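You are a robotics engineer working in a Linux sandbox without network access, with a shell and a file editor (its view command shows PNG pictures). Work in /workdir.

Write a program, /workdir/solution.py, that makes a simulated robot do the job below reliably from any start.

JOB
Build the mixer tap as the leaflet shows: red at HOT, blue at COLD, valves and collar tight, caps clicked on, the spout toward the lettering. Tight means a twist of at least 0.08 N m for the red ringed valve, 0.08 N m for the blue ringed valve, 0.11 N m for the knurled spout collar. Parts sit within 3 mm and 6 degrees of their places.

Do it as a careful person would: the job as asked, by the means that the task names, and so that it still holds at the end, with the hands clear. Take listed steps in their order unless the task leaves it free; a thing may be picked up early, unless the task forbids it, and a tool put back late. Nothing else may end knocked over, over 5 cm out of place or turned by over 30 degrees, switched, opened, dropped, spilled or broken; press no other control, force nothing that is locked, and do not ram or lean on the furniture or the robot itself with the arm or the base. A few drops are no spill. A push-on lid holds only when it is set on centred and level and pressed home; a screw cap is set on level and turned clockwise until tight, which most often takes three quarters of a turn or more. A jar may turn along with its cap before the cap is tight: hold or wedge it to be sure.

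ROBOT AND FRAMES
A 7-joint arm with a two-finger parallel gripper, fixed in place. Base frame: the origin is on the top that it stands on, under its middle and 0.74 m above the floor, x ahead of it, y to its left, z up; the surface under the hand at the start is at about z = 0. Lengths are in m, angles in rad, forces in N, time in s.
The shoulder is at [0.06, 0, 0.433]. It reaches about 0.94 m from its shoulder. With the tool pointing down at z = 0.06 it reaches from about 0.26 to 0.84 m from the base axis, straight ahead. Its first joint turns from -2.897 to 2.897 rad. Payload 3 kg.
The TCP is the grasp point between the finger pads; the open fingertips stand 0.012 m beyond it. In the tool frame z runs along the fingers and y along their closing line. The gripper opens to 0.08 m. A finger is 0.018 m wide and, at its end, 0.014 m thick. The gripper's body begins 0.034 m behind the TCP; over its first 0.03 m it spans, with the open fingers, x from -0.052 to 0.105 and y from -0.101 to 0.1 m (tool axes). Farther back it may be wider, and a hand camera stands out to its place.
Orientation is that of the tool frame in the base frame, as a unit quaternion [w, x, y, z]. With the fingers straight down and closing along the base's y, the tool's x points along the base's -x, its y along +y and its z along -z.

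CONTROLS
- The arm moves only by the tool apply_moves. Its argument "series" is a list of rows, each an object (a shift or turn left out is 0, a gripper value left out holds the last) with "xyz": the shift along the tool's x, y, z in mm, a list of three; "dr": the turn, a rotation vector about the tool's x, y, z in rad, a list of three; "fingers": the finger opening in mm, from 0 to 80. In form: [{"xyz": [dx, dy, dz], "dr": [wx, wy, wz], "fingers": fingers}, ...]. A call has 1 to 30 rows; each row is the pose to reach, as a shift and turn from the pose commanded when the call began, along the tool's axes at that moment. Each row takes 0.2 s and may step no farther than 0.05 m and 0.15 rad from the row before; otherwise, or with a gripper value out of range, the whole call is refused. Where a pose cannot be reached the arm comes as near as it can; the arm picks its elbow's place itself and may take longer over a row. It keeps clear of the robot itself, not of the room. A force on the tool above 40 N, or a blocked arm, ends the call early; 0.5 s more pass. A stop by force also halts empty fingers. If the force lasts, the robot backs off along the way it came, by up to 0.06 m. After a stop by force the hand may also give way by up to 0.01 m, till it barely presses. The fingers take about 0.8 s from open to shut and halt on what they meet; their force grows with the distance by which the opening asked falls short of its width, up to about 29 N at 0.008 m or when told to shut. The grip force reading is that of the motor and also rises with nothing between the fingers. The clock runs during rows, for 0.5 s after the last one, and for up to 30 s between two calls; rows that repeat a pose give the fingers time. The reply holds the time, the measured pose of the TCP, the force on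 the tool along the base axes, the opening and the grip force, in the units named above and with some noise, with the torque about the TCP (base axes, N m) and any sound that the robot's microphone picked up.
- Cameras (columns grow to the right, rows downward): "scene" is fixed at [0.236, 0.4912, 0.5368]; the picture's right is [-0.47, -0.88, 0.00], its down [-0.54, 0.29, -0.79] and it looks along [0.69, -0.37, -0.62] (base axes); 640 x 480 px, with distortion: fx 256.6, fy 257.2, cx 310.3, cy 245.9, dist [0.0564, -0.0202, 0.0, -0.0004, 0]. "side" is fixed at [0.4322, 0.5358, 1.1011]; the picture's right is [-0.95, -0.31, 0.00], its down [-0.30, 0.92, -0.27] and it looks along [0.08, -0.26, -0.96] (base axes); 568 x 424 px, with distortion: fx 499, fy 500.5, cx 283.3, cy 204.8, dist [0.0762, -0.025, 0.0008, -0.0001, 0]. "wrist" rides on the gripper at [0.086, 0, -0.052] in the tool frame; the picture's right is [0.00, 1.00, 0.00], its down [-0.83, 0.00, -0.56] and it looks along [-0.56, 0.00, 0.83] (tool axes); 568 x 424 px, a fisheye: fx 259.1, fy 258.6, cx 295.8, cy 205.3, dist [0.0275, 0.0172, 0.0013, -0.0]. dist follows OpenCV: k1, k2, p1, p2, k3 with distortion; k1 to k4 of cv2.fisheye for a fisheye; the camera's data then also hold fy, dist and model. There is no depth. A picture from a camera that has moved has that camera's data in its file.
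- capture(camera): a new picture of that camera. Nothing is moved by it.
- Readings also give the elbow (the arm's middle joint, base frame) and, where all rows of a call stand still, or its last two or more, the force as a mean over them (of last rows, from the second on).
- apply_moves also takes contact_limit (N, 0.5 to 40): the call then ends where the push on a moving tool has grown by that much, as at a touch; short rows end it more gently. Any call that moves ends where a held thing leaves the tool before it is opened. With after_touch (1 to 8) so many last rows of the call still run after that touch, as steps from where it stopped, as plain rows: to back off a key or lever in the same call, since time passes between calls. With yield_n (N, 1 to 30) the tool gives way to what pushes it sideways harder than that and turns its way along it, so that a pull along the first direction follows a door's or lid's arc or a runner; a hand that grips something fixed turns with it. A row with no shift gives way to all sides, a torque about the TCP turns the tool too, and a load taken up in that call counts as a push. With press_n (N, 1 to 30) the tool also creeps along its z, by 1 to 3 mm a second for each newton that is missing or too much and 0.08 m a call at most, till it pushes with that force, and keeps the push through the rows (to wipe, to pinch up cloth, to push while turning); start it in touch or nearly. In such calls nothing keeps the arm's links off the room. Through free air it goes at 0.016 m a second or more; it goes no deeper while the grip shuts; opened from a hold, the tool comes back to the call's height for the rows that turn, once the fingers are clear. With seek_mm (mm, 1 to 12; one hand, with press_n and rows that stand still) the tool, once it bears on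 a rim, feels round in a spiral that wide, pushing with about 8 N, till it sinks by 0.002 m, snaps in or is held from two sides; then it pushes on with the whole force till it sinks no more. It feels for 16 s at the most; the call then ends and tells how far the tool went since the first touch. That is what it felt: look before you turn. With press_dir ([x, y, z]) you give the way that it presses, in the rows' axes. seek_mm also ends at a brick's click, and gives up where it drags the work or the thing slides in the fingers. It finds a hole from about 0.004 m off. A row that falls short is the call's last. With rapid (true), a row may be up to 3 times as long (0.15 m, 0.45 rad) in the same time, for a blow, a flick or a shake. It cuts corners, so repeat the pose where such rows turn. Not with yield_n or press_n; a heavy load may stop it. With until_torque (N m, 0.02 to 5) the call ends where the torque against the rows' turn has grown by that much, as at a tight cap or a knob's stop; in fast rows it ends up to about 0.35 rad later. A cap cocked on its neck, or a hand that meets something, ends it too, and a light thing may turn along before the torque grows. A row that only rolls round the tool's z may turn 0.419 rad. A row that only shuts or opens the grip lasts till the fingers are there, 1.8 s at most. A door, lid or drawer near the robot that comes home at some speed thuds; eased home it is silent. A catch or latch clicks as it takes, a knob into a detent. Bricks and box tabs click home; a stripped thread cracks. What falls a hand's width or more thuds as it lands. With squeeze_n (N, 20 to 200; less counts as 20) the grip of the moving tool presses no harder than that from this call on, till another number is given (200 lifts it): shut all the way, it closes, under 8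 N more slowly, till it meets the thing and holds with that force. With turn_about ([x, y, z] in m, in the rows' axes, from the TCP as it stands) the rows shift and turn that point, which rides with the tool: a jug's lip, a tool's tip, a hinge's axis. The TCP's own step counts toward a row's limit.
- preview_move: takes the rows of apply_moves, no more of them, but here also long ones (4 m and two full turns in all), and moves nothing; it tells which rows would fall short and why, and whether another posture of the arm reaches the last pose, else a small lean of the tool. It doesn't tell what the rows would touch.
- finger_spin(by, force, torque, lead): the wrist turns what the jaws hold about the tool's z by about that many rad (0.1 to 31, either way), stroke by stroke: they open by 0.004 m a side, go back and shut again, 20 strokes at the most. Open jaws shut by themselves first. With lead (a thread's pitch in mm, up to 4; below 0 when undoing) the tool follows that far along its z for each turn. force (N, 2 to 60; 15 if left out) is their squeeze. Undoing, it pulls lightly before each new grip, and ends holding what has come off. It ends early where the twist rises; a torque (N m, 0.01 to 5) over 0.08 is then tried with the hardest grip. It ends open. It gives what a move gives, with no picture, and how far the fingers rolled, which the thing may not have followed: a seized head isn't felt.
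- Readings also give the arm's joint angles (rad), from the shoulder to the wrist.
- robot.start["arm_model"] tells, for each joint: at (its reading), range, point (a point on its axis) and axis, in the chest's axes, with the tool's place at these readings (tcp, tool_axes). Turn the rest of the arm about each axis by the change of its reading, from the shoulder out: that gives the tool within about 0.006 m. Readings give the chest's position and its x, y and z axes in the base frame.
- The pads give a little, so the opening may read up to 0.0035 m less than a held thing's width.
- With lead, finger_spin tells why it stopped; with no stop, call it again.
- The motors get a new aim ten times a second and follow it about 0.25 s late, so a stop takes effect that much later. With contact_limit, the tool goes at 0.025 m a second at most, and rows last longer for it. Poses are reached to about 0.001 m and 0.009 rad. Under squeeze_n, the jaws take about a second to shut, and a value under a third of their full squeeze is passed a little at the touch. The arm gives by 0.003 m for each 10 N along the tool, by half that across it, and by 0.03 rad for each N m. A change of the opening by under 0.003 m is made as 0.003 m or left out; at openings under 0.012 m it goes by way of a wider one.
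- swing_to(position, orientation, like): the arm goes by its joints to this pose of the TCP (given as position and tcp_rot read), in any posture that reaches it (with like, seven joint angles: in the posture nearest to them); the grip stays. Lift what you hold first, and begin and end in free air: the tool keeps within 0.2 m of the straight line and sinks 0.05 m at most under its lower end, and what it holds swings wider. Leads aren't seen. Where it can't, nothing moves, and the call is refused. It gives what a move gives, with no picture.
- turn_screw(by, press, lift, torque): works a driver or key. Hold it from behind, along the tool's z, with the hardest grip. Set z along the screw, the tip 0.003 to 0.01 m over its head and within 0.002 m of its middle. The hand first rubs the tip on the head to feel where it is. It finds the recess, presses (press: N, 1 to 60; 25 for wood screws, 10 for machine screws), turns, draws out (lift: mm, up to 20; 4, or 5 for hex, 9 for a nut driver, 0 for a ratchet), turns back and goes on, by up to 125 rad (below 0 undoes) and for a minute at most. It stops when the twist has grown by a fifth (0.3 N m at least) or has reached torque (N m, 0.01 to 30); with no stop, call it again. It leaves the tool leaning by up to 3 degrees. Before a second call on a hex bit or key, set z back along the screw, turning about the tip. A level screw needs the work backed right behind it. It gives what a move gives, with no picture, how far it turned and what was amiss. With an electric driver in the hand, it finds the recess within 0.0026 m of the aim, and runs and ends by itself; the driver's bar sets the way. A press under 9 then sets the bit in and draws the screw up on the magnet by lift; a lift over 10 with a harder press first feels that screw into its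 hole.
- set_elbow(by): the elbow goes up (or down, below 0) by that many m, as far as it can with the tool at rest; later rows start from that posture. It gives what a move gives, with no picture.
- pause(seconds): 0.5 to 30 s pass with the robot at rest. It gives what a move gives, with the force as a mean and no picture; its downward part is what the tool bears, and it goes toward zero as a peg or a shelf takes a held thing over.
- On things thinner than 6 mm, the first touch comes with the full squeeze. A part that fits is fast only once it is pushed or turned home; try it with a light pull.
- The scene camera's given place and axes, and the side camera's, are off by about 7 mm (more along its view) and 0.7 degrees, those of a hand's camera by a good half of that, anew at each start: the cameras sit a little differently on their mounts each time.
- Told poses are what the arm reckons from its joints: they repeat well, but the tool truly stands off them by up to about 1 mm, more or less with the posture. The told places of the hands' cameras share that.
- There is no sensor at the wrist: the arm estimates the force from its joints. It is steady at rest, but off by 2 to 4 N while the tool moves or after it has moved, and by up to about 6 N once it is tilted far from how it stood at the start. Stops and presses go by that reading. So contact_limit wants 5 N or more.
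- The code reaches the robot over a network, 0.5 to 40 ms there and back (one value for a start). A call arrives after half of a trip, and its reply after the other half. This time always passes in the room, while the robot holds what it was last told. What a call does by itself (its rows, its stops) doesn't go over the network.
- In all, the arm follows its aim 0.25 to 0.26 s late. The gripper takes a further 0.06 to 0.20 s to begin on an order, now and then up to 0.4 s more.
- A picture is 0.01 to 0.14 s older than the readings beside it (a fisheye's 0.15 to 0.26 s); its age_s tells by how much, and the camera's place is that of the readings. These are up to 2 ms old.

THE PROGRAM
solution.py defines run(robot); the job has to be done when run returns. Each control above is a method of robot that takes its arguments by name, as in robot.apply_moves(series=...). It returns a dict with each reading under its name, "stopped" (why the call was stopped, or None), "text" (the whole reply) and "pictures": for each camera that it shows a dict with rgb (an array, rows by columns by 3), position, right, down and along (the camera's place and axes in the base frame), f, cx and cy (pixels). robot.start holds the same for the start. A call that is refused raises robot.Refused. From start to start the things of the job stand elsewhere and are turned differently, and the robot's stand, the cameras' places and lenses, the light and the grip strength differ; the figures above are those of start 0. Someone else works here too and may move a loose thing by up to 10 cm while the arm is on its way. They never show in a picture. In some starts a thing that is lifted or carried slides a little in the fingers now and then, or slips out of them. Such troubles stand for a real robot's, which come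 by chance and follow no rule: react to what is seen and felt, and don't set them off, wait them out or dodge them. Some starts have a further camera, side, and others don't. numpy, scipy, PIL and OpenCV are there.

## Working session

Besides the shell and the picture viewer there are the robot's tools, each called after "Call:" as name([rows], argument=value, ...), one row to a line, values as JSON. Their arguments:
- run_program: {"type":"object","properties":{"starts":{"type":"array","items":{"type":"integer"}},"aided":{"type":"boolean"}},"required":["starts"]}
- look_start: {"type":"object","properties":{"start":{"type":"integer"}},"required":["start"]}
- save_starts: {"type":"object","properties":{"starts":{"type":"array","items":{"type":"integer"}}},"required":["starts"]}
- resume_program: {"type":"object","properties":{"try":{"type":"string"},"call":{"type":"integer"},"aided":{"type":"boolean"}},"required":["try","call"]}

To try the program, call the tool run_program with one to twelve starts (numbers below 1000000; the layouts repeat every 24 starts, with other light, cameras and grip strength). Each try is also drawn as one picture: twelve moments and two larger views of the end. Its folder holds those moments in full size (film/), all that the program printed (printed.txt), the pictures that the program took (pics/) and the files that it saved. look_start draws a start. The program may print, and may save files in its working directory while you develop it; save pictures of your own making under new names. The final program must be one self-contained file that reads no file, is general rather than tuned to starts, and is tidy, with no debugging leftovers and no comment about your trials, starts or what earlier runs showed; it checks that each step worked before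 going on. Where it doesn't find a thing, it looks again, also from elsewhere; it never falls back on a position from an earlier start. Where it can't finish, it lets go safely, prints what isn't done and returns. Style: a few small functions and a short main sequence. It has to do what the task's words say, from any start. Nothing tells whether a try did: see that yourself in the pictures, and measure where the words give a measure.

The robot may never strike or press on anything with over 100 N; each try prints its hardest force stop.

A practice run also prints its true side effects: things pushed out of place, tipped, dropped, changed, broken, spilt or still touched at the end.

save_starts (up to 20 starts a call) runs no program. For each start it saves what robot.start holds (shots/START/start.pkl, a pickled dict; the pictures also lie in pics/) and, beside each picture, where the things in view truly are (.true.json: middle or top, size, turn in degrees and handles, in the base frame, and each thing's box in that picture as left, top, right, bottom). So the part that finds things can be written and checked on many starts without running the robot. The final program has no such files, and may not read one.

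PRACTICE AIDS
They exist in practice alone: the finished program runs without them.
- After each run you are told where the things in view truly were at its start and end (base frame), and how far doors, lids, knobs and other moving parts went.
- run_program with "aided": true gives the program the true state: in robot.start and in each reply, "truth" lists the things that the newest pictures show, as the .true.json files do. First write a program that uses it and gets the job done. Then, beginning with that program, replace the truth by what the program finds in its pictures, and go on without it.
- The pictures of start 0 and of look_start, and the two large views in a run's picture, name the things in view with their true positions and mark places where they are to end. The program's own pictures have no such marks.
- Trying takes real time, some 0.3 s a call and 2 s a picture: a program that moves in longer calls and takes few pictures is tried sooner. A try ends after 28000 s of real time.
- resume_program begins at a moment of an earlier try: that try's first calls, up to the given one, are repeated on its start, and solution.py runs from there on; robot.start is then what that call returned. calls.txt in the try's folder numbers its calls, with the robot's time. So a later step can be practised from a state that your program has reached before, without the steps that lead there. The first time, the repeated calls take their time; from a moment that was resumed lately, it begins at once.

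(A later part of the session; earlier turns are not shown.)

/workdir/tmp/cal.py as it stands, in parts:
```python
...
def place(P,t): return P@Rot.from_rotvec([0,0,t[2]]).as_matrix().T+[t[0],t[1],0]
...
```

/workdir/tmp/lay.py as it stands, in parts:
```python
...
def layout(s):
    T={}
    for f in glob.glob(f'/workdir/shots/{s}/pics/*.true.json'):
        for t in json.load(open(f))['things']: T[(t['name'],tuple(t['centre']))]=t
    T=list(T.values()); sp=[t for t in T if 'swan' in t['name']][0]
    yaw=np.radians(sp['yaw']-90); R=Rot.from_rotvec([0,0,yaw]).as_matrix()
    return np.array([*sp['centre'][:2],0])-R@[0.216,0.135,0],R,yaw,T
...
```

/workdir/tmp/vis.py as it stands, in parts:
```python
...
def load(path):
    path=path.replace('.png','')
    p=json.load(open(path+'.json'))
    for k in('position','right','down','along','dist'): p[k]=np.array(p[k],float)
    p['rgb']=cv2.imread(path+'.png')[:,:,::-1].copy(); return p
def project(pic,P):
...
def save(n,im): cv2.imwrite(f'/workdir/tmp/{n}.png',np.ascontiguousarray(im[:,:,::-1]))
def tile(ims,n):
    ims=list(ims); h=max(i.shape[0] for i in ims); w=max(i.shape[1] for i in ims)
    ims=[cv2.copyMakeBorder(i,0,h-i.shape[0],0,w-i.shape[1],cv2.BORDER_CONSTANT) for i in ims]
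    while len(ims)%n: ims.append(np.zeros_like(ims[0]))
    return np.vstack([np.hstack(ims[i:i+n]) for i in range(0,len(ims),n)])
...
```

View /workdir/tmp/a.png

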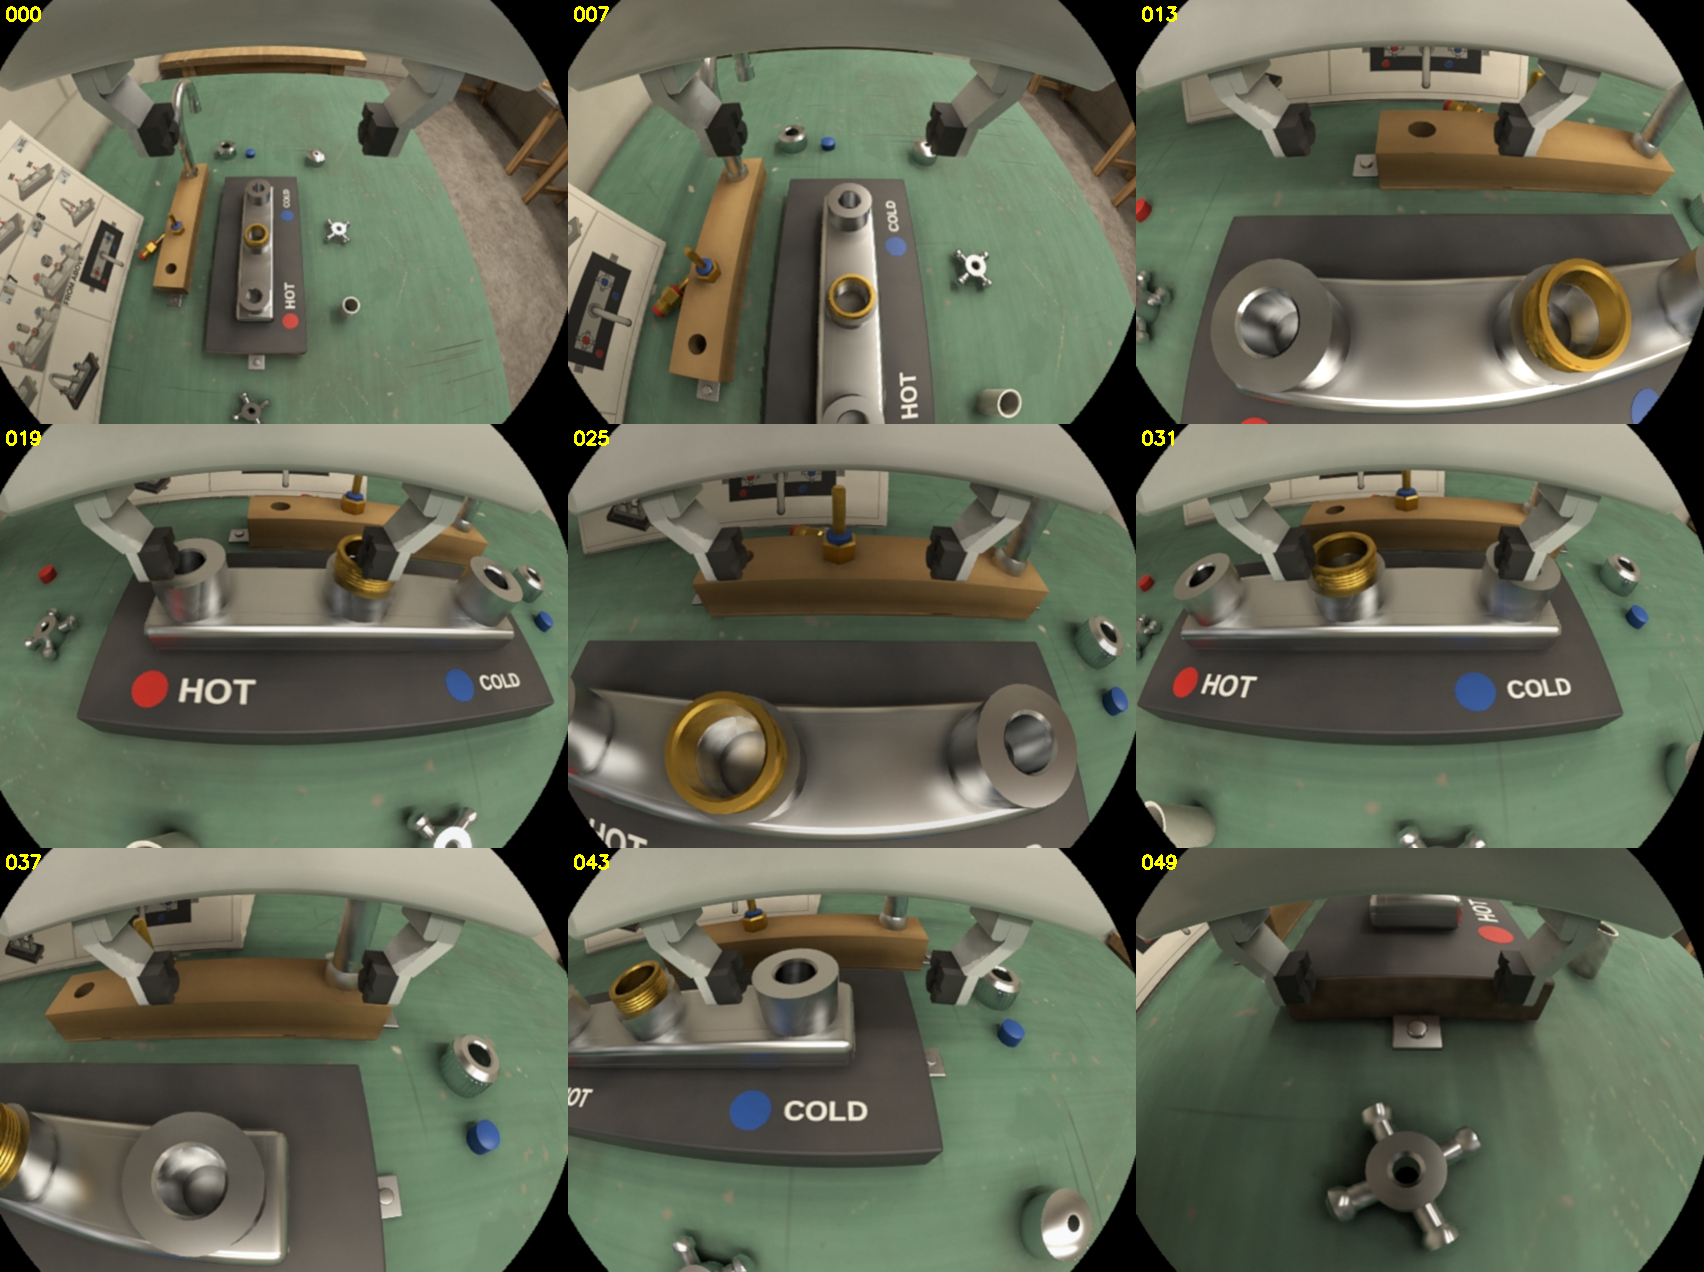

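```bash
cd /workdir/tmp && python3 - <<'E'
from vis import *
ims=[cv2.resize(load(glob.glob(f'/workdir/shots/{s}/pics/*wrist.png')[0])['rgb'][::-1,::-1],None,fx=.56,fy=.56,interpolation=cv2.INTER_AREA) for s in range(24)]
save('a',tile(ims,6))
E
python3 -c "
import pickle,json
s=pickle.load(open('/workdir/shots/5/start.pkl','rb'))
print({k:v for k,v in s.items() if k not in('pictures','text')})"
```

```text
{'stopped': None, 'clock': 0.0, 'position': [0.4802, 0.0756, 0.3326], 'tcp_rot': [0.0, 0.001, 1.0, 0.0], 'contact_force': [0.0, 0.0, 0.0], 'torque': [0.0, 0.0, 0.0], 'width': 0.08, 'grip_force': 0.0, 'joint angles': [0.147, -0.215, 0.033, 2.59, 0.009, 0.764, 0.173], 'elbow': [0.0731, 0.0048, 0.759], 'chest position': [0.0001, 0.0, 0.4329], 'chest axes': [[1.0, 0.0, 0.0], [0.0, 1.0, 0.0], [0.0, 0.0, 1.0]], 'arm_model': {'at': [0.14608, -0.21433, 0.03264, 2.59024, 0.00908, 0.76515, 0.17314], 'range': [[-2.86234, 2.86234], [-1.72788, 1.72788], [-2.86234, 2.86234], [0.10472, 3.03687], [-2.86234, 2.86234], [-0.57596, 3.12414], [-3.64774, 2.07694]], 'point': [[0.06, 0.0, 0.0], [0.06, 0.0, 0.0], [-0.0065, -0.0098, 0.3088], [0.0728, 0.0046, 0.3263], [0.3935, 0.0607, 0.1067], [0.3935, 0.0607, 0.1067], [0.4803, 0.0757, -0.0003]], 'axis': [[0.0, 0.0, 1.0], [-0.1456, 0.9893, 0.0], [-0.2105, -0.031, 0.9771], [-0.177, 0.9842, -0.0069], [0.6829, 0.1178, -0.721], [-0.1707, 0.9853, -0.0007], [0.0005, -0.0006, -1.0]], 'slides': [False, False, False, False, False, False, False], 'tcp': [0.4803, 0.0756, -0.1003], 'tool_axes': [[-1.0, 0.0016, -0.0005], [0.0016, 1.0, -0.0006], [0.0005, -0.0006, -1.0]]}}
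```

View /workdir/tmp/a.png

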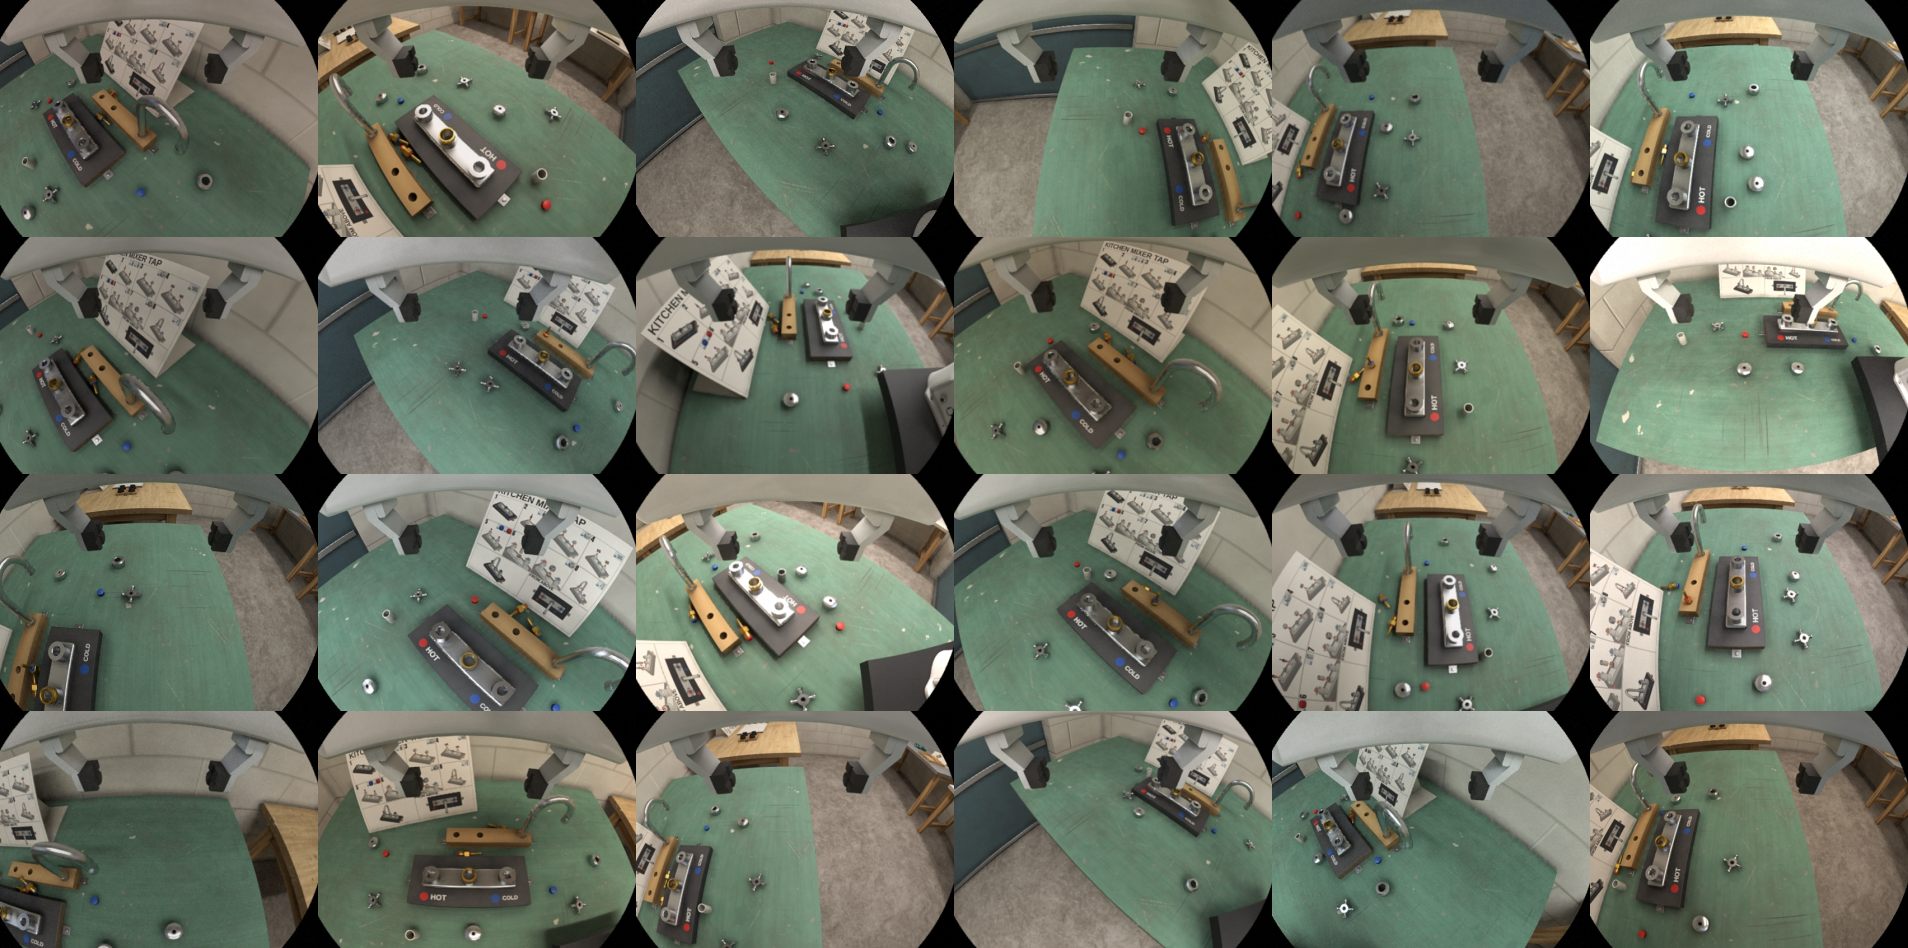

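```bash
cd /workdir && ls runs/014_start19 runs/014_start19/pics | head -30; cat runs/014_start19/calls.txt | head -8 | cut -c1-250; cat shots/8/pics/000_side.true.json | head -c 900; echo; cd tmp; python3 - <<'E'
from lay import *
ims=[]
for s in (1,6,8,10,13,14,16,17):
    c,R,yaw,T=layout(s); t=[t for t in T if 'leaf' in t['name']][0]; print(s,np.round((R.T@(np.array(t['centre'])-c))*1000),t['size'],round(t['yaw']-np.degrees(yaw)),t['tilt'])
    if s in(8,13,16,17):
      for cam in('scene','wrist'):
        p=load(glob.glob(f'/workdir/shots/{s}/pics/*{cam}.png')[0]); im=p['rgb'].copy()
        Rl=Rot.from_rotvec([0,0,np.radians(t['yaw'])]).as_matrix(); o=np.array([*t['centre'][:2],0])
        Q=np.array([[-.21,-.096,0],[.21,-.096,0],[.21,.038,.265],[-.21,.038,.265],[-.21,-.096,0],[-.21,.096,0],[-.21,.038,.265],[.21,.038,.265],[.21,.096,0],[.21,-.096,0]])@Rl.T+o
        P=np.vstack([np.linspace(a,b,20) for a,b in zip(Q[:-1],Q[1:])])
        for u in project(p,P): cv2.circle(im,tuple(u.astype(int)),1,(255,0,255),-1)
        ims.append(cv2.resize(im,(480,360),interpolation=cv2.INTER_AREA))
save('a',tile(ims,4))
E
```

```text
runs/014_start19:
calls.txt
film
film.png
pics
printed.txt
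solution.py

runs/014_start19/pics:
099_wrist.json
099_wrist.png
102_wrist.json
102_wrist.png
104_wrist.json
104_wrist.png
106_wrist.json
106_wrist.png
116_wrist.json
116_wrist.png
117_scene.json
117_scene.png
119_wrist.json
119_wrist.png
121_wrist.json
121_wrist.png
123_wrist.json
123_wrist.png
125_wrist.json
125_wrist.png
128_wrist.json
1 0.7 s apply_moves
2 3.0 s apply_moves
3 5.7 s apply_moves
4 6.6 s apply_moves
5 7.3 s apply_moves
6 8.0 s apply_moves
7 8.7 s apply_moves
8 10.0 s apply_moves
{"time_s": 0.0, "things": [{"name": "valve shroud", "centre": [0.11, 0.45, 0.012], "size": [0.04, 0.04, 0.024], "yaw": 42.0, "tilt": 0, "foot_top_z": [0.0, 0.024], "box": [142, 146, 164, 167]}, {"name": "cross handle", "centre": [0.189, 0.141, 0.009], "size": [0.057, 0.057, 0.018], "yaw": -91.0, "tilt": 0, "foot_top_z": [0.0, 0.018], "box": [159, 293, 189, 323]}, {"name": "valve shroud", "centre": [0.734, 0.361, 0.012], "size": [0.04, 0.04, 0.024], "yaw": -5.0, "tilt": 0, "foot_top_z": [0.0, 0.024], "box": [439, 203, 463, 225]}, {"name": "cross handle", "centre": [0.499, 0.175, 0.009], "size": [0.057, 0.057, 0.018], "yaw": 81.0, "tilt": 0, "foot_top_z": [0.0, 0.018], "box": [318, 284, 347, 314]}, {"name": "spout bush", "centre": [0.403, 0.158, 0.02], "size": [0.025, 0.025, 0.04], "yaw": 150.0, "tilt": 0, "foot_top_z": [0.0, 0.04], "box": [277, 298, 290, 312]}, {"name": "swan neck spout",
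1 [-70. 314. 133.] [0.42, 0.193, 0.265] 6 0
6 [-56. 339. 133.] [0.42, 0.193, 0.265] -2 0
8 [-69. 333. 133.] [0.42, 0.193, 0.265] -4 0
10 [-130.  330.  133.] [0.42, 0.193, 0.265] -1 0
13 [-44. 334. 133.] [0.42, 0.193, 0.265] 3 0
14 [-170.  337.  133.] [0.42, 0.193, 0.265] -1 0
16 [-175.  332.  133.] [0.42, 0.193, 0.265] 3 0
17 [-205.  306.  133.] [0.42, 0.193, 0.265] 11 0
```

View /workdir/tmp/a.png

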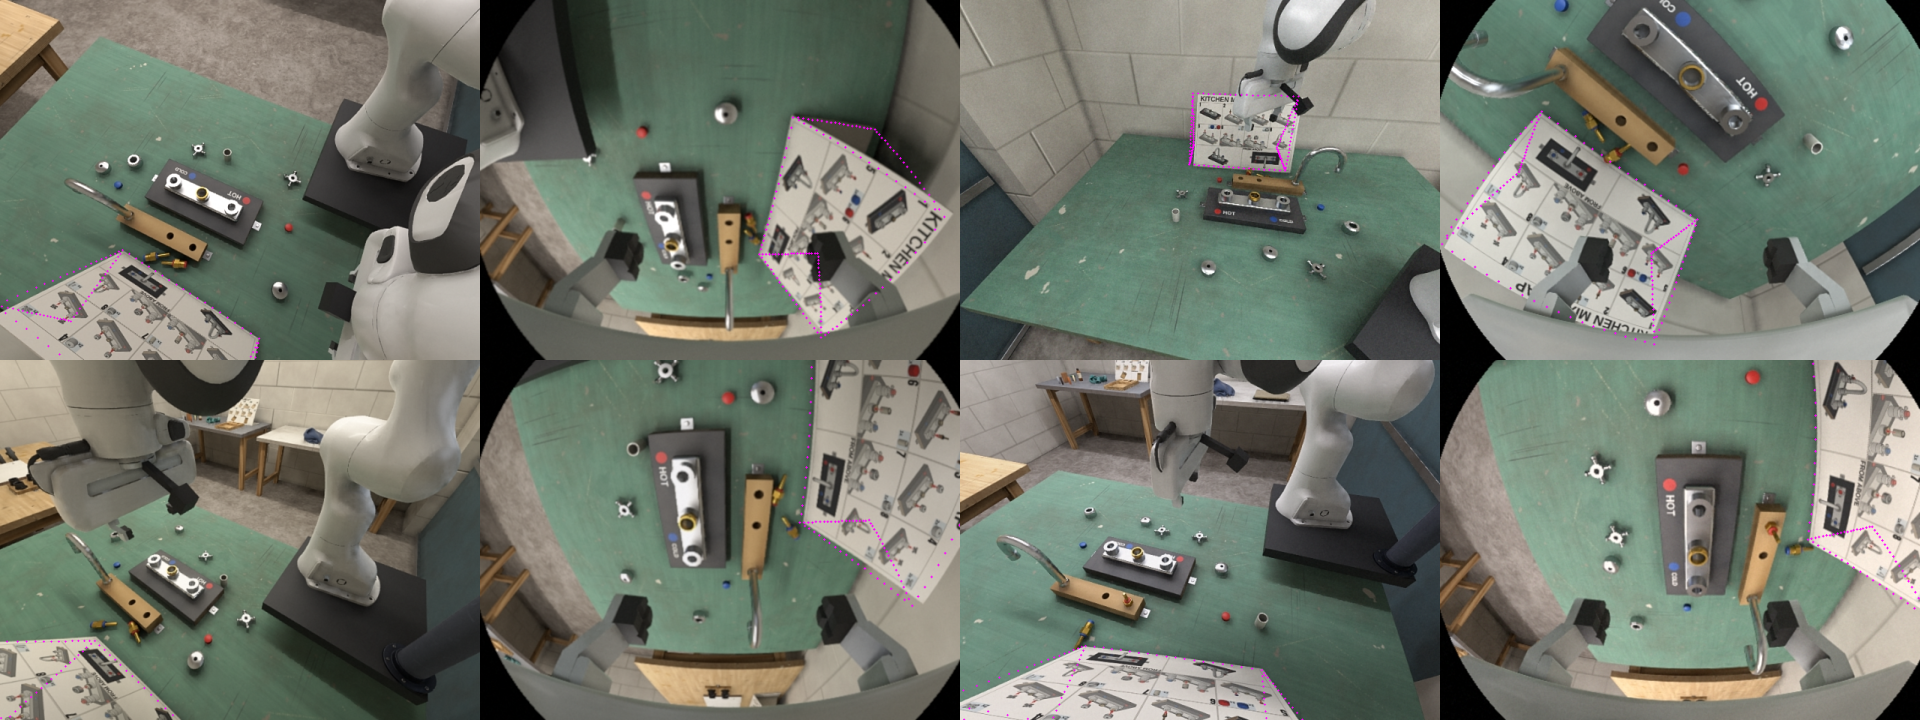

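```bash
mkdir -p /workdir/src && cd /workdir/src
cat > a_geo.py <<'E'
"""Builds the mixer tap. Lengths are in mm and angles in rad; poses are 4x4 matrices."""
import itertools
from dataclasses import dataclass, field

import cv2
import numpy as np
from numpy.linalg import inv, norm
from scipy.optimize import least_squares
from scipy.spatial.transform import Rotation


class Trouble(Exception):
    """A step did not go as it should; it may be tried again."""


# ---------------------------------------------------------------- poses and solids

UP = np.array([0.0, 0.0, 1.0])


def pose(shift=(0, 0, 0), turn=(0, 0, 0)):
    """Poses from shifts and rotation vectors, one or many."""
    shift, turn = np.broadcast_arrays(np.array(shift, float), np.array(turn, float))
    frame = np.tile(np.eye(4), shift.shape[:-1] + (1, 1))
    frame[..., :3, :3] = Rotation.from_rotvec(np.array(turn).reshape(-1, 3)).as_matrix().reshape(shift.shape + (3,))
    frame[..., :3, 3] = shift
    return frame


def spin(angle):
    return pose(turn=np.multiply.outer(angle, UP))


def lift(height):
    return pose(np.multiply.outer(height, UP))


def spins(count):
    return spin(np.arange(count) * 2 * np.pi / count)


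def turn_of(frame):
    return Rotation.from_matrix(frame[..., :3, :3]).as_rotvec()


def apply(frame, points):
    return points @ np.swapaxes(frame[..., :3, :3], -1, -2) + frame[..., None, :3, 3]


def pointing(origin, z, x=(0.02, 0.01, 1)):
    """The pose at origin with its z along z and its x as near to x as can be."""
    z = np.array(z) / norm(z)
    y = np.cross(z, x) / norm(np.cross(z, x))
    return np.vstack([np.column_stack([np.cross(y, z), y, z, origin]), [0, 0, 0, 1]])


def grid(*axes):
    return np.array(list(itertools.product(*axes)), float)


def box(x0, x1, y0, y1, z0, z1):
    """A solid is a list of pieces: (pose of the middle, half sizes, round about z)."""
    low, high = np.array([x0, y0, z0], float), np.array([x1, y1, z1], float)
    return [(pose((low + high) / 2), abs(high - low) / 2, False)]


def rod(start, end, radius):
    start, end = np.array(start, float), np.array(end, float)
    return [(pointing((start + end) / 2, end - start), np.array([radius, radius, norm(end - start) / 2]), True)]


def drum(radius, z0, z1, x=0, y=0):
    return rod((x, y, z0), (x, y, z1), radius)


def moved(frame, solid):
    return [(frame @ middle, half, is_round) for middle, half, is_round in solid]


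def distance(solid, points, far=40.0):
    """Signed distance of points from a solid, cut off at far."""
    flat = points.reshape(-1, 3).T.astype(np.float32)
    least = np.full(flat.shape[1], far, np.float32)
    for middle, half, is_round in solid:
        reach = abs(middle[:3, :3]) @ half + far
        near = np.flatnonzero(flat[2] < middle[2, 3] + reach[2])
        for axis in (0, 1):
            near = near[abs(flat[axis, near] - np.float32(middle[axis, 3])) < reach[axis]]
        local = middle[:3, :3].T @ (flat[:, near] - middle[:3, 3:])
        out = abs(local) - half[:, None]
        if is_round:
            out = np.array([np.hypot(local[0], local[1]) - half[0], out[2]])
        least[near] = np.minimum(least[near], norm(np.maximum(out, 0), axis=0) + np.minimum(out.max(0), 0))
    return least.reshape(points.shape[:-1])


def hidden(solid, points, eye):
    """Which points a solid hides from an eye."""
    covered = np.zeros(len(points), bool)
    for middle, half, is_round in solid:
        start = (points - middle[:3, 3]) @ middle[:3, :3]
        step = (eye - points) @ middle[:3, :3] + 1e-9
        size = half - 0.3
        enter, leave = np.sort([(-size - start) / step, (size - start) / step], axis=0)
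        if is_round:
            run = (step[:, :2] ** 2).sum(1)
            mid = -(start * step)[:, :2].sum(1) / run
            chord = np.sqrt(np.maximum(mid ** 2 - ((start[:, :2] ** 2).sum(1) - size[0] ** 2) / run, 0))
            enter[:, 0], leave[:, 0] = mid - chord, mid + chord
        covered |= np.maximum(enter.max(1), 0) < np.minimum(leave.min(1), 1)
    return covered


def skin(solid, spacing):
    """Points spread over a solid's surface."""
    points = []
    for middle, half, is_round in solid:
        cube = grid(*[np.linspace(-1, 1, int(np.ceil(2 * size / spacing)) + 1) for size in half])
        cube = cube[abs(cube).max(1) > 0.999]
        if is_round:
            cube[:, :2] *= (abs(cube[:, :2]).max(1) / (norm(cube[:, :2], axis=1) + 1e-9))[:, None]
        points.append(apply(middle, cube * half))
    return np.vstack(points)
E
cat > b_model.py <<'E'


# ---------------------------------------------------------------- what the things look like

# The hand, in the tool frame. A finger is given from the face of its pad.
FINGER = box(-9, 9, 0, 14, -8, 12) + box(-10, 10, 2, 21, -18, -8) + box(-10.5, 10.5, 4, 26, -34, -18)
PALM = (box(-23, 23, -103, 103, -46, -33) + box(-34, 34, -104, 104, -105, -46) + box(-54, -30, -18, 18, -86, -42)
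        + box(68, 108, -19, 19, -88, -45) + box(30, 70, -12, 12, -105, -70))
CAMERA = pointing((86, 0, -52), (-0.5618, 0, 0.8272), (0, 1, 0))
STAND = box(-205, 155, -135, 225, 60, 103) + drum(95, 100, 520, x=60) + drum(40, 100, 900, x=-170, y=180)

# The tap's frame: origin on the table under the middle port, x from HOT to COLD, y away from the lettering.
PLATE_TOP, RACK_TOP, PORT_TOP, NECK_TOP = 28.0, 36.0, 74.0, 78.6
HOT, COLD = -90.0, 90.0
FIXTURE = (box(-160, 160, -70, 70, 0, PLATE_TOP) + box(-115, 115, -23, 23, PLATE_TOP, 50)
           + drum(20, 50, PORT_TOP, HOT) + drum(20, 50, PORT_TOP, COLD) + drum(16, 50, NECK_TOP)
           + box(-70, 190, 110, 160, 0, RACK_TOP) + box(-182, 182, -11, 11, 0, 5) + box(-92, 212, 124, 146, 0, 5))
WALL = box(-900, 900, 440, 600, 0, 1200)
SPOUT_HOLE = (160, 135, 4)

# The leaflet's frame: origin under the middle of its front edge, y backward.
LEAFLET = moved(pose(turn=(-0.468, 0, 0)), box(-212, 212, 0, 30, 0, 300)) + box(-212, 212, 100, 195, 0, 190)


@dataclass(eq=False)
class Kind:
    """A kind of part, in its own frame: origin in the middle of its foot, z up its axis."""
    name: str
    profile: list                 # (radius, height) up the outside and in over the top
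    grips: list                   # (height of the grip, width there, cost)
    extras: list = field(default_factory=list)
    symmetry: int = 24

    def __post_init__(self):
        steps = zip(self.profile, self.profile[1:])
        self.solid = sum((drum(min(r0, r1), z0, z1) for (r0, z0), (r1, z1) in steps if z1 > z0 + 1), self.extras)
        self.points = skin(self.solid, 7)
        self.height = self.profile[-1][1]


def valve_kind(colour):
    profile = [(8.2, 0), (8.2, 6), (9, 6), (9, 20), (11.3, 20), (11.3, 33.5), (8, 33.5), (8, 38.5), (4, 38.5), (4, 69)]
    return Kind(f"{colour} valve", profile, [(27, 24, 0), (32, 24, 0.1), (36.5, 24, 0.2)])


def cap_kind(colour):
    return Kind(f"{colour} cap", [(10.5, 0), (10.5, 11.5), (6, 13.5), (0, 14)], [(13.5, 21, 0), (16, 21, 0.5)])


def spout_extras():
    bend = np.linspace(np.pi, 0, 9)
    path = [(0, 0, 0)] + [(56 + 56 * np.cos(a), 0, 139 + 55 * np.sin(a)) for a in bend] + [(112, 0, 106)]
    return sum((rod(a, b, 10.5) for a, b in zip(path, path[1:])), [])


CROSS = sum((moved(arm, rod((12, 0, 12), (20, 0, 12), 3.7) + rod((20, 0, 12), (28.5, 0, 12), 5)) for arm in spins(4)), [])
RED_VALVE, BLUE_VALVE, RED_CAP, BLUE_CAP = valve_kind("red"), valve_kind("blue"), cap_kind("red"), cap_kind("blue")
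SHROUD = Kind("shroud", [(20, 0), (20, 17.5), (14, 22), (4.5, 24)], [(16.5, 40, 0)])
HANDLE = Kind("handle", [(12.5, 0), (12.5, 18), (5.7, 18)], [(14.5, 29, 0), (17, 29, 0.5)], CROSS, 4)
BUSH = Kind("bush", [(12.5, 0), (12.5, 40), (10.5, 40)], [(42, 25, 0), (44.5, 25, 0.3)])
COLLAR = Kind("collar", [(21, 0), (21, 21.5), (17, 27), (11.5, 27)], [(22, 42, 0)])
SPOUT = Kind("spout", [(13.5, 32), (13.5, 36), (10, 36)], [(191, 21, 0)], spout_extras(), 1)


@dataclass(eq=False)
class Thing:
    kind: Kind
    pose: np.ndarray
    fitted: bool = False


class World:
    """What is known of the room."""

    def __init__(self):
        self.tap = self.leaflet = None
        self.things = []

    def furniture(self):
        solid = list(STAND)
        if self.tap is not None:
            solid += moved(self.tap, FIXTURE + WALL)
        if self.leaflet is not None:
            solid += moved(self.leaflet, LEAFLET)
        return solid

    def solid(self, without=None):
        return sum((moved(t.pose, t.kind.solid) for t in self.things if t is not without), self.furniture())

    def loose(self, kind):
        return [t for t in self.things if t.kind is kind and not t.fitted]
E
cat > c_arm.py <<'E'


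# ---------------------------------------------------------------- the arm

FINGER_POINTS, PALM_POINTS = skin(FINGER, 7), skin(PALM, 15)
BALL_RADII = np.array([48, 55, 58, 78, 70, 65])


def finger_points(opening):
    """Points on both fingers, for one opening or many."""
    one = FINGER_POINTS + np.multiply.outer(opening, [0, 0.5, 0])[..., None, :]
    return np.concatenate([one, one * [1, -1, 1]], axis=-2)


def gap(solid, points, table=0.0):
    """Least distance of each set of points from a solid and from the table."""
    return np.minimum(distance(solid, points), points[..., 2] - table).min(-1)


class Arm:
    """The robot's moves, with a model of its joints to tell what it can reach."""

    def __init__(self, robot):
        self.robot = robot
        model = robot.start["arm_model"]
        chest = pose(1000 * np.array(robot.start["chest position"]))
        chest[:3, :3] = np.transpose(robot.start["chest axes"])
        self.zero = np.array(model["at"])
        self.points = apply(chest, 1000 * np.array(model["point"]))
        self.axes = np.array(model["axis"]) @ chest[:3, :3].T
        self.rest = chest @ pointing(1000 * np.array(model["tcp"]), model["tool_axes"][2], model["tool_axes"][0])
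        self.low, self.high = np.array(model["range"]).T
        self.low[3], self.high[5] = 0.6, 2.3
        self.held = self.grasp = None
        self.note(robot.start)

    def note(self, reply):
        w, x, y, z = reply["tcp_rot"]
        self.tool = pose(1000 * np.array(reply["position"]), Rotation.from_quat([x, y, z, w]).as_rotvec())
        self.joints = np.array(reply["joint angles"])
        self.width = 1000 * reply["width"]
        return reply

    def chain(self, joints):
        """The tool's poses, and a point and the direction of each axis, for many postures."""
        frame, points, axes = np.tile(np.eye(4), (len(joints), 1, 1)), [], []
        for point, axis, angle in zip(self.points, self.axes, (joints - self.zero).T):
            points.append(frame[:, :3, :3] @ point + frame[:, :3, 3])
            axes.append(frame[:, :3, :3] @ axis)
            step = pose(turn=np.outer(angle, axis))
            step[:, :3, 3] = point - step[:, :3, :3] @ point
            frame = frame @ step
        return frame @ self.rest, np.stack(points, 1), np.stack(axes, 1)

    def postures(self, goals, seed=None):
        """Elbow-up postures for many tool poses, and how strained each is (infinite if out of reach)."""
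        joints = np.tile([0, 0.4, 0, 1.8, 0, 0.9, 0] if seed is None else seed, (len(goals), 1))
        if seed is None:
            wrist = goals[:, :3, 3] - 200 * goals[:, :3, 2] - self.points[0]
            joints[:, 0] = np.arctan2(wrist[:, 1], wrist[:, 0])
            tools = self.chain(joints)[0]
            roll = inv(tools) @ goals
            joints[:, 6] = np.arctan2(roll[:, 1, 0] - roll[:, 0, 1], roll[:, 0, 0] + roll[:, 1, 1])
        for round_ in range(24):
            tools, points, axes = self.chain(joints)
            error = np.hstack([(goals - tools)[:, :3, 3] / 300, turn_of(goals @ inv(tools))])
            jacobian = np.concatenate([np.cross(axes, tools[:, None, :3, 3] - points) / 300, axes], axis=2)
            relax = np.array([0, 0, 1, 0, 0.6, 0, 0]) * (0.05 * 0.6 ** max(round_ - 8, 0) if seed is None else 0)
            stiffness = jacobian @ jacobian.transpose(0, 2, 1) + np.diag(relax + 0.004)
            step = np.linalg.solve(stiffness, jacobian @ error[..., None] - (relax * joints)[..., None])[..., 0]
            joints += step / np.maximum(abs(step).max(1, keepdims=True) / 0.4, 1)
            joints[:, :6] = np.clip(joints[:, :6], self.low[:6], self.high[:6])
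        middle = (self.low[6] + self.high[6]) / 2
        joints[:, 6] = (joints[:, 6] - middle + np.pi) % (2 * np.pi) - np.pi + middle
        margin = np.minimum(joints - self.low, self.high - joints)
        strain = (np.maximum(1 - margin / 0.35, 0) ** 2).sum(1) * 3 + 0.3 * (joints[:, [2, 4]] ** 2).sum(1)
        return joints, np.where((norm(error, axis=1) < 0.004) & (margin.min(1) > 0.06), strain, np.inf)

    def body_gap(self, solid, tools, joints):
        """How far the palm, wrist and forearm keep from a solid."""
        points = self.chain(joints)[1]
        shift = (tools - self.chain(joints)[0])[:, None, :3, 3]
        forearm = points[:, 4:5] + np.array([0, 0.25, 0.5])[:, None] * (points[:, 3:4] - points[:, 4:5]) + shift
        balls = np.concatenate([apply(tools, np.outer([-135, -185, -235], UP)), forearm], axis=1)
        links = (np.minimum(distance(solid, balls, 120), balls[..., 2]) - BALL_RADII).min(1)
        return np.minimum(links, gap(solid, apply(tools, PALM_POINTS)))

    def follow(self, goals, fingers=None, **options):
        """Move through tool poses that lie close together; the reply of the last call."""
        for first in range(0, len(goals), 30):
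            steps = inv(self.tool) @ goals[first:first + 30]
            rows = [{"xyz": step[:3, 3].tolist(), "dr": turn_of(step).tolist()} for step in steps]
            if fingers is not None:
                rows[0]["fingers"] = float(np.clip(fingers, 0, 80))
            reply = self.note(self.robot.apply_moves(series=rows, **options))
            if reply["stopped"] or norm((self.tool - goals[first:first + 30][-1])[:3, 3]) > 8:
                break
        return reply

    def line(self, goal, stride=30, **options):
        """Move straight to a tool pose."""
        step = inv(self.tool) @ goal
        count = int(max(norm(step[:3, 3]) / stride, norm(turn_of(step)) / 0.12)) + 1
        share = np.arange(1, count + 1)[:, None] / count
        return self.follow(self.tool @ pose(share * step[:3, 3], share * turn_of(step)), **options)

    def settle(self, goal, point=(0, 0, 0), within=0.4):
        """Correct the tool's pose till a point that rides with it is where it should be."""
        for _ in range(8):
            if norm(apply(self.tool - goal, np.array([point]))[0, :2]) < within and self.is_at(goal, 1, 0.015):
                break
            self.line(goal)

    def is_at(self, goal, shift=6, turn=0.06):
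        step = inv(self.tool) @ goal
        return norm(step[:3, 3]) < shift and norm(turn_of(step)) < turn

    def fingers(self, opening):
        return self.note(self.robot.apply_moves(series=[{"fingers": float(np.clip(opening, 0, 80))}] * 2))

    def route(self, solid, goal, end):
        """Postures along the lowest way to a tool pose that keeps clear of a solid."""
        points = finger_points(self.width)
        if self.held is not None:
            points = np.vstack([points, apply(inv(self.grasp), self.held.kind.points)])
        best = -np.inf, None
        for rise, back in itertools.product((0, 35, 70, 110, 160, 220, 290), (0, 70)):
            legs = []
            for tool, joints in ((self.tool, self.joints), (goal, end)):
                out = tool @ lift(-back)
                up = lift(max(min(self.tool[2, 3], goal[2, 3]) + rise - out[2, 3], 0)) @ out
                legs.append([joints, *self.postures(np.array([out, up]), joints)[0]])
            knots = np.clip(legs[0] + legs[1][::-1], self.low - 0.2, self.high)
            path = np.vstack([np.linspace(a, b, int(abs(b - a).max() / 0.025) + 2) for a, b in zip(knots, knots[1:])])
            tools = self.chain(path)[0]
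            gaps = np.minimum(self.body_gap(solid, tools, path), gap(solid, apply(tools, points)))
            spare = [gaps[k] - 1 + 0.1 * norm((tools - tools[k])[:, :3, 3], axis=1) for k in (0, -1)]
            worst = (gaps - np.minimum(np.minimum(*spare), 20)).min()
            best = max(best, (worst, path), key=lambda option: option[0])
            if worst >= 0:
                break
        if best[0] < -15:
            raise Trouble("no free way for the hand")
        return best[1]

    def travel(self, solid, goal, fingers=None):
        """Move through free air to a tool pose."""
        end = self.postures(goal[None])[0][0]
        for attempt in range(3):
            tools = self.chain(self.route(solid, goal, end))[0]
            steps = inv(tools[:-1]) @ tools[1:]
            effort = np.cumsum(np.maximum(norm(steps[:, :3, 3], axis=1) / 24, norm(turn_of(steps), axis=1) / 0.1))
            rows = np.concatenate([tools[1:][np.diff(effort.astype(int), prepend=0) > 0], [goal]])
            reply = self.follow(rows, fingers)
            if self.is_at(goal):
                return
            print("DBG travel short", attempt, reply["text"][:300], np.round(self.joints, 2), np.round(end, 2))
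            self.unwind()
        raise Trouble("the arm did not get where it was sent")

    def unwind(self):
        """Rise well clear of everything and take a relaxed posture there."""
        self.line(lift(max(380 - self.tool[2, 3], 0)) @ self.tool)
        joints = np.array([self.joints[0] + self.joints[2] * np.cos(self.joints[1]), 0, 0, 2.0, 0, np.pi - 2.0, -0.8])
        home = self.chain(joints[None])[0][0]
        x, y, z, w = Rotation.from_matrix(home[:3, :3]).as_quat()
        self.note(self.robot.swing_to(position=(home[:3, 3] / 1000).tolist(), orientation=[w, x, y, z], like=joints.tolist()))
E
cat > d_plan.py <<'E'


# ---------------------------------------------------------------- choosing grasps

@dataclass
class Grasp:
    tool: np.ndarray              # the tool's pose in the part's frame
    width: float
    cost: float


@dataclass
class Reach:
    """A way for the hand to get at a part or at its place."""
    cost: float
    grasp: Grasp = None
    tool: np.ndarray = None
    hover: np.ndarray = None
    opening: float = 0.0


def side_grasps(kind, leans):
    """Grasps across a part's axis, with the hand leaning by so many degrees toward its camera."""
    base = {HANDLE: spin(np.pi / 4), SPOUT: pose((38, 0, 0), np.pi * UP)}.get(kind, pose())
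    return [Grasp(base @ pose(height * UP, (0, np.radians(lean), 0)) @ pose(turn=(np.pi, 0, 0)), width, cost + (lean / 25) ** 2)
            for height, width, cost in kind.grips for lean in leans]


def reaches(arm, solid, target, grasps, parts, hover, straight=False):
    """For each grasp, the best reach to a part that may lie in any of several poses.

    The solid is all else that stands around; target is the part's own. The hand comes from
    straight above or, unless straight is set, along its fingers.
    """
    tools = np.array([parts @ grasp.tool for grasp in grasps]).reshape(-1, 4, 4)
    owner = np.repeat(np.arange(len(grasps)), len(parts))
    widths = np.array([grasp.width for grasp in grasps], float)[owner]
    shut = apply(tools, finger_points(widths))
    keep = (shut[..., 2].min(1) > 0.8) & (apply(tools, PALM_POINTS)[..., 2].min(1) > 2)
    keep[keep] = distance(solid, shut[keep]).min(1, initial=40) > -0.5
    best = [Reach(np.inf) for _ in grasps]
    if not keep.any():
        return best
    joints, strain = arm.postures(tools[keep])
    reached = np.isfinite(strain)
    tools, owner, widths = (values[keep][reached] for values in (tools, owner, widths))
    joints, strain = joints[reached], strain[reached] + 0.12 * abs(joints[reached] - arm.joints).max(1, initial=0)
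    for index in np.argsort(strain):
        tool, k = tools[index], owner[index]
        ways = [UP] if straight or tool[2, 2] < -0.99 else [UP, -tool[:3, 2]]
        for way, margin in itertools.product(ways, (16, 9, 5)):
            floor = strain[index] + (16 - margin) / 10
            if floor >= best[k].cost:
                continue
            opening = min(widths[index] + margin, 80)
            path = pose(np.outer(np.linspace(0, hover, 6), way)) @ tool
            body = arm.body_gap(solid + target, path, np.tile(joints[index], (6, 1))).min()
            fingers = distance(solid, apply(path, finger_points(opening))).min()
            cost = floor + max(1 - body / 10, 0) ** 2 * 3 + max(1 - fingers / 6, 0) ** 2 * 4
            if min(body, fingers) > 0.3 and cost < best[k].cost:
                best[k] = Reach(cost, grasps[k], tool, path[-1], opening)
    return best
E
cat > /workdir/tmp/plan_test.py <<'E'
import sys,time,pickle,types
src=''.join(open(f'/workdir/src/{n}.py').read() for n in('a_geo','b_model','c_arm','d_plan'))
exec(src)
import lay
NAMES={'red ringed valve':RED_VALVE,'blue ringed valve':BLUE_VALVE,'valve shroud':SHROUD,'cross handle':HANDLE,'red handle cap':RED_CAP,'blue handle cap':BLUE_CAP,'spout bush':BUSH,'knurled spout collar':COLLAR,'swan neck spout':SPOUT}
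def setup(s):
    c,R,yaw,T=lay.layout(s); w=World(); w.tap=pose(c*1000,yaw*UP)
    for t in T:
        p=np.array(t['centre'])*1000; a=np.radians(t['yaw']); k=NAMES.get(t['name'])
        if k is None: w.leaflet=pose([*p[:2],0],a*UP)@pose((0,-96,0)); continue
        if k is SPOUT: P=w.tap@pose(SPOUT_HOLE)
        elif t['tilt']>30:
            d=np.array([np.sin(a),-np.cos(a),0]); P=pointing(p-34.5*d,d,UP)
        else: P=pose([*p[:2],t['foot_top_z'][0]*1000],a*UP)
        w.things.append(Thing(k,P))
    return w,Arm(types.SimpleNamespace(start=pickle.load(open(f'/workdir/shots/{s}/start.pkl','rb'))))
if __name__=='__main__':
  print(len(FINGER_POINTS),len(PALM_POINTS))
  for s in map(int,sys.argv[1:]):
    w,arm=setup(s); out=[]; t0=time.time()
    for t in w.things:
        if 'valve' in t.kind.name: continue
        leans=[0,-10,10,-20,20,-30,30,-40]; G=side_grasps(t.kind,leans)
        r=reaches(arm,w.solid(t),moved(t.pose,t.kind.solid),G,t.pose@spins(t.kind.symmetry),60)
        c=[x.cost+g.cost for x,g in zip(r,G)]; i=int(np.argmin(c)); out.append(f"{t.kind.name[:6]} {leans[i%8]} {c[i]:.1f}")
    print(s,round(time.time()-t0,1),' | '.join(out))
E
cd /workdir/tmp && python3 plan_test.py 0 6 8 12
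```

```text
156 588
0 4.1 shroud -30 2.2 | handle 10 1.2 | shroud 0 0.1 | handle 0 0.1 | bush 0 0.1 | spout -20 1.1 | red ca 10 0.9 | blue c 0 0.1 | collar 0 0.1
6 5.7 shroud 0 0.1 | handle 0 0.2 | shroud -20 1.0 | handle 0 0.1 | bush -40 4.0 | spout -10 0.5 | red ca 20 1.3 | blue c 0 0.3 | collar -10 0.3
8 6.6 shroud 0 0.1 | handle 0 inf | shroud 10 0.3 | handle 0 0.1 | bush 0 0.1 | spout 0 0.1 | red ca 10 1.2 | blue c 10 1.0 | collar 0 0.1
12 8.8 shroud -20 2.1 | handle -30 2.4 | shroud -20 0.8 | handle 0 0.1 | bush 0 0.2 | spout 0 0.1 | red ca 0 inf | blue c 0 0.1 | collar 0 0.1
```

```bash
cd /workdir/tmp && python3 - <<'E'
from lay import *
c,R,yaw,T=layout(12)
for t in T: print(t['name'],t['centre'])
ims=[]
for s,cam in((12,'scene'),(12,'side'),(8,'scene'),(8,'wrist'),(17,'scene'),(14,'wrist')):
        p=load(glob.glob(f'/workdir/shots/{s}/pics/*{cam}.png')[0]); im=cv2.resize(p['rgb'],None,fx=2,fy=2,interpolation=cv2.INTER_CUBIC)
        im=(255*(im/255.)**.7).astype(np.uint8)
        for z in (.07,.1):
          Q=np.array([[-.2,-.13,z],[.15,-.13,z],[.15,.22,z],[-.2,.22,z],[-.2,-.13,z]])
          P=np.vstack([np.linspace(a,b,30) for a,b in zip(Q[:-1],Q[1:])])
          for u in project(p,P): cv2.circle(im,tuple((u*2+.5).astype(int)),1,(255,0,255),-1)
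        u=(project(p,np.array([.1,.15,.08]))*2).astype(int); x=np.clip(u[0]-300,0,im.shape[1]-600); y=np.clip(u[1]-250,0,im.shape[0]-500)
        ims.append(im[y:y+500,x:x+600])
save('a',tile(ims,3))
E
```

```text
valve shroud [0.25, 0.021, 0.012]
cross handle [0.236, -0.064, 0.009]
valve shroud [0.704, 0.296, 0.012]
cross handle [0.621, 0.036, 0.009]
spout bush [0.248, 0.274, 0.02]
swan neck spout [0.566, 0.305, 0.106]
red ringed valve [0.355, 0.262, 0.011]
red handle cap [0.15, 0.232, 0.007]
blue ringed valve [0.394, 0.261, 0.035]
blue handle cap [0.63, 0.127, 0.007]
knurled spout collar [0.748, 0.091, 0.014]
```

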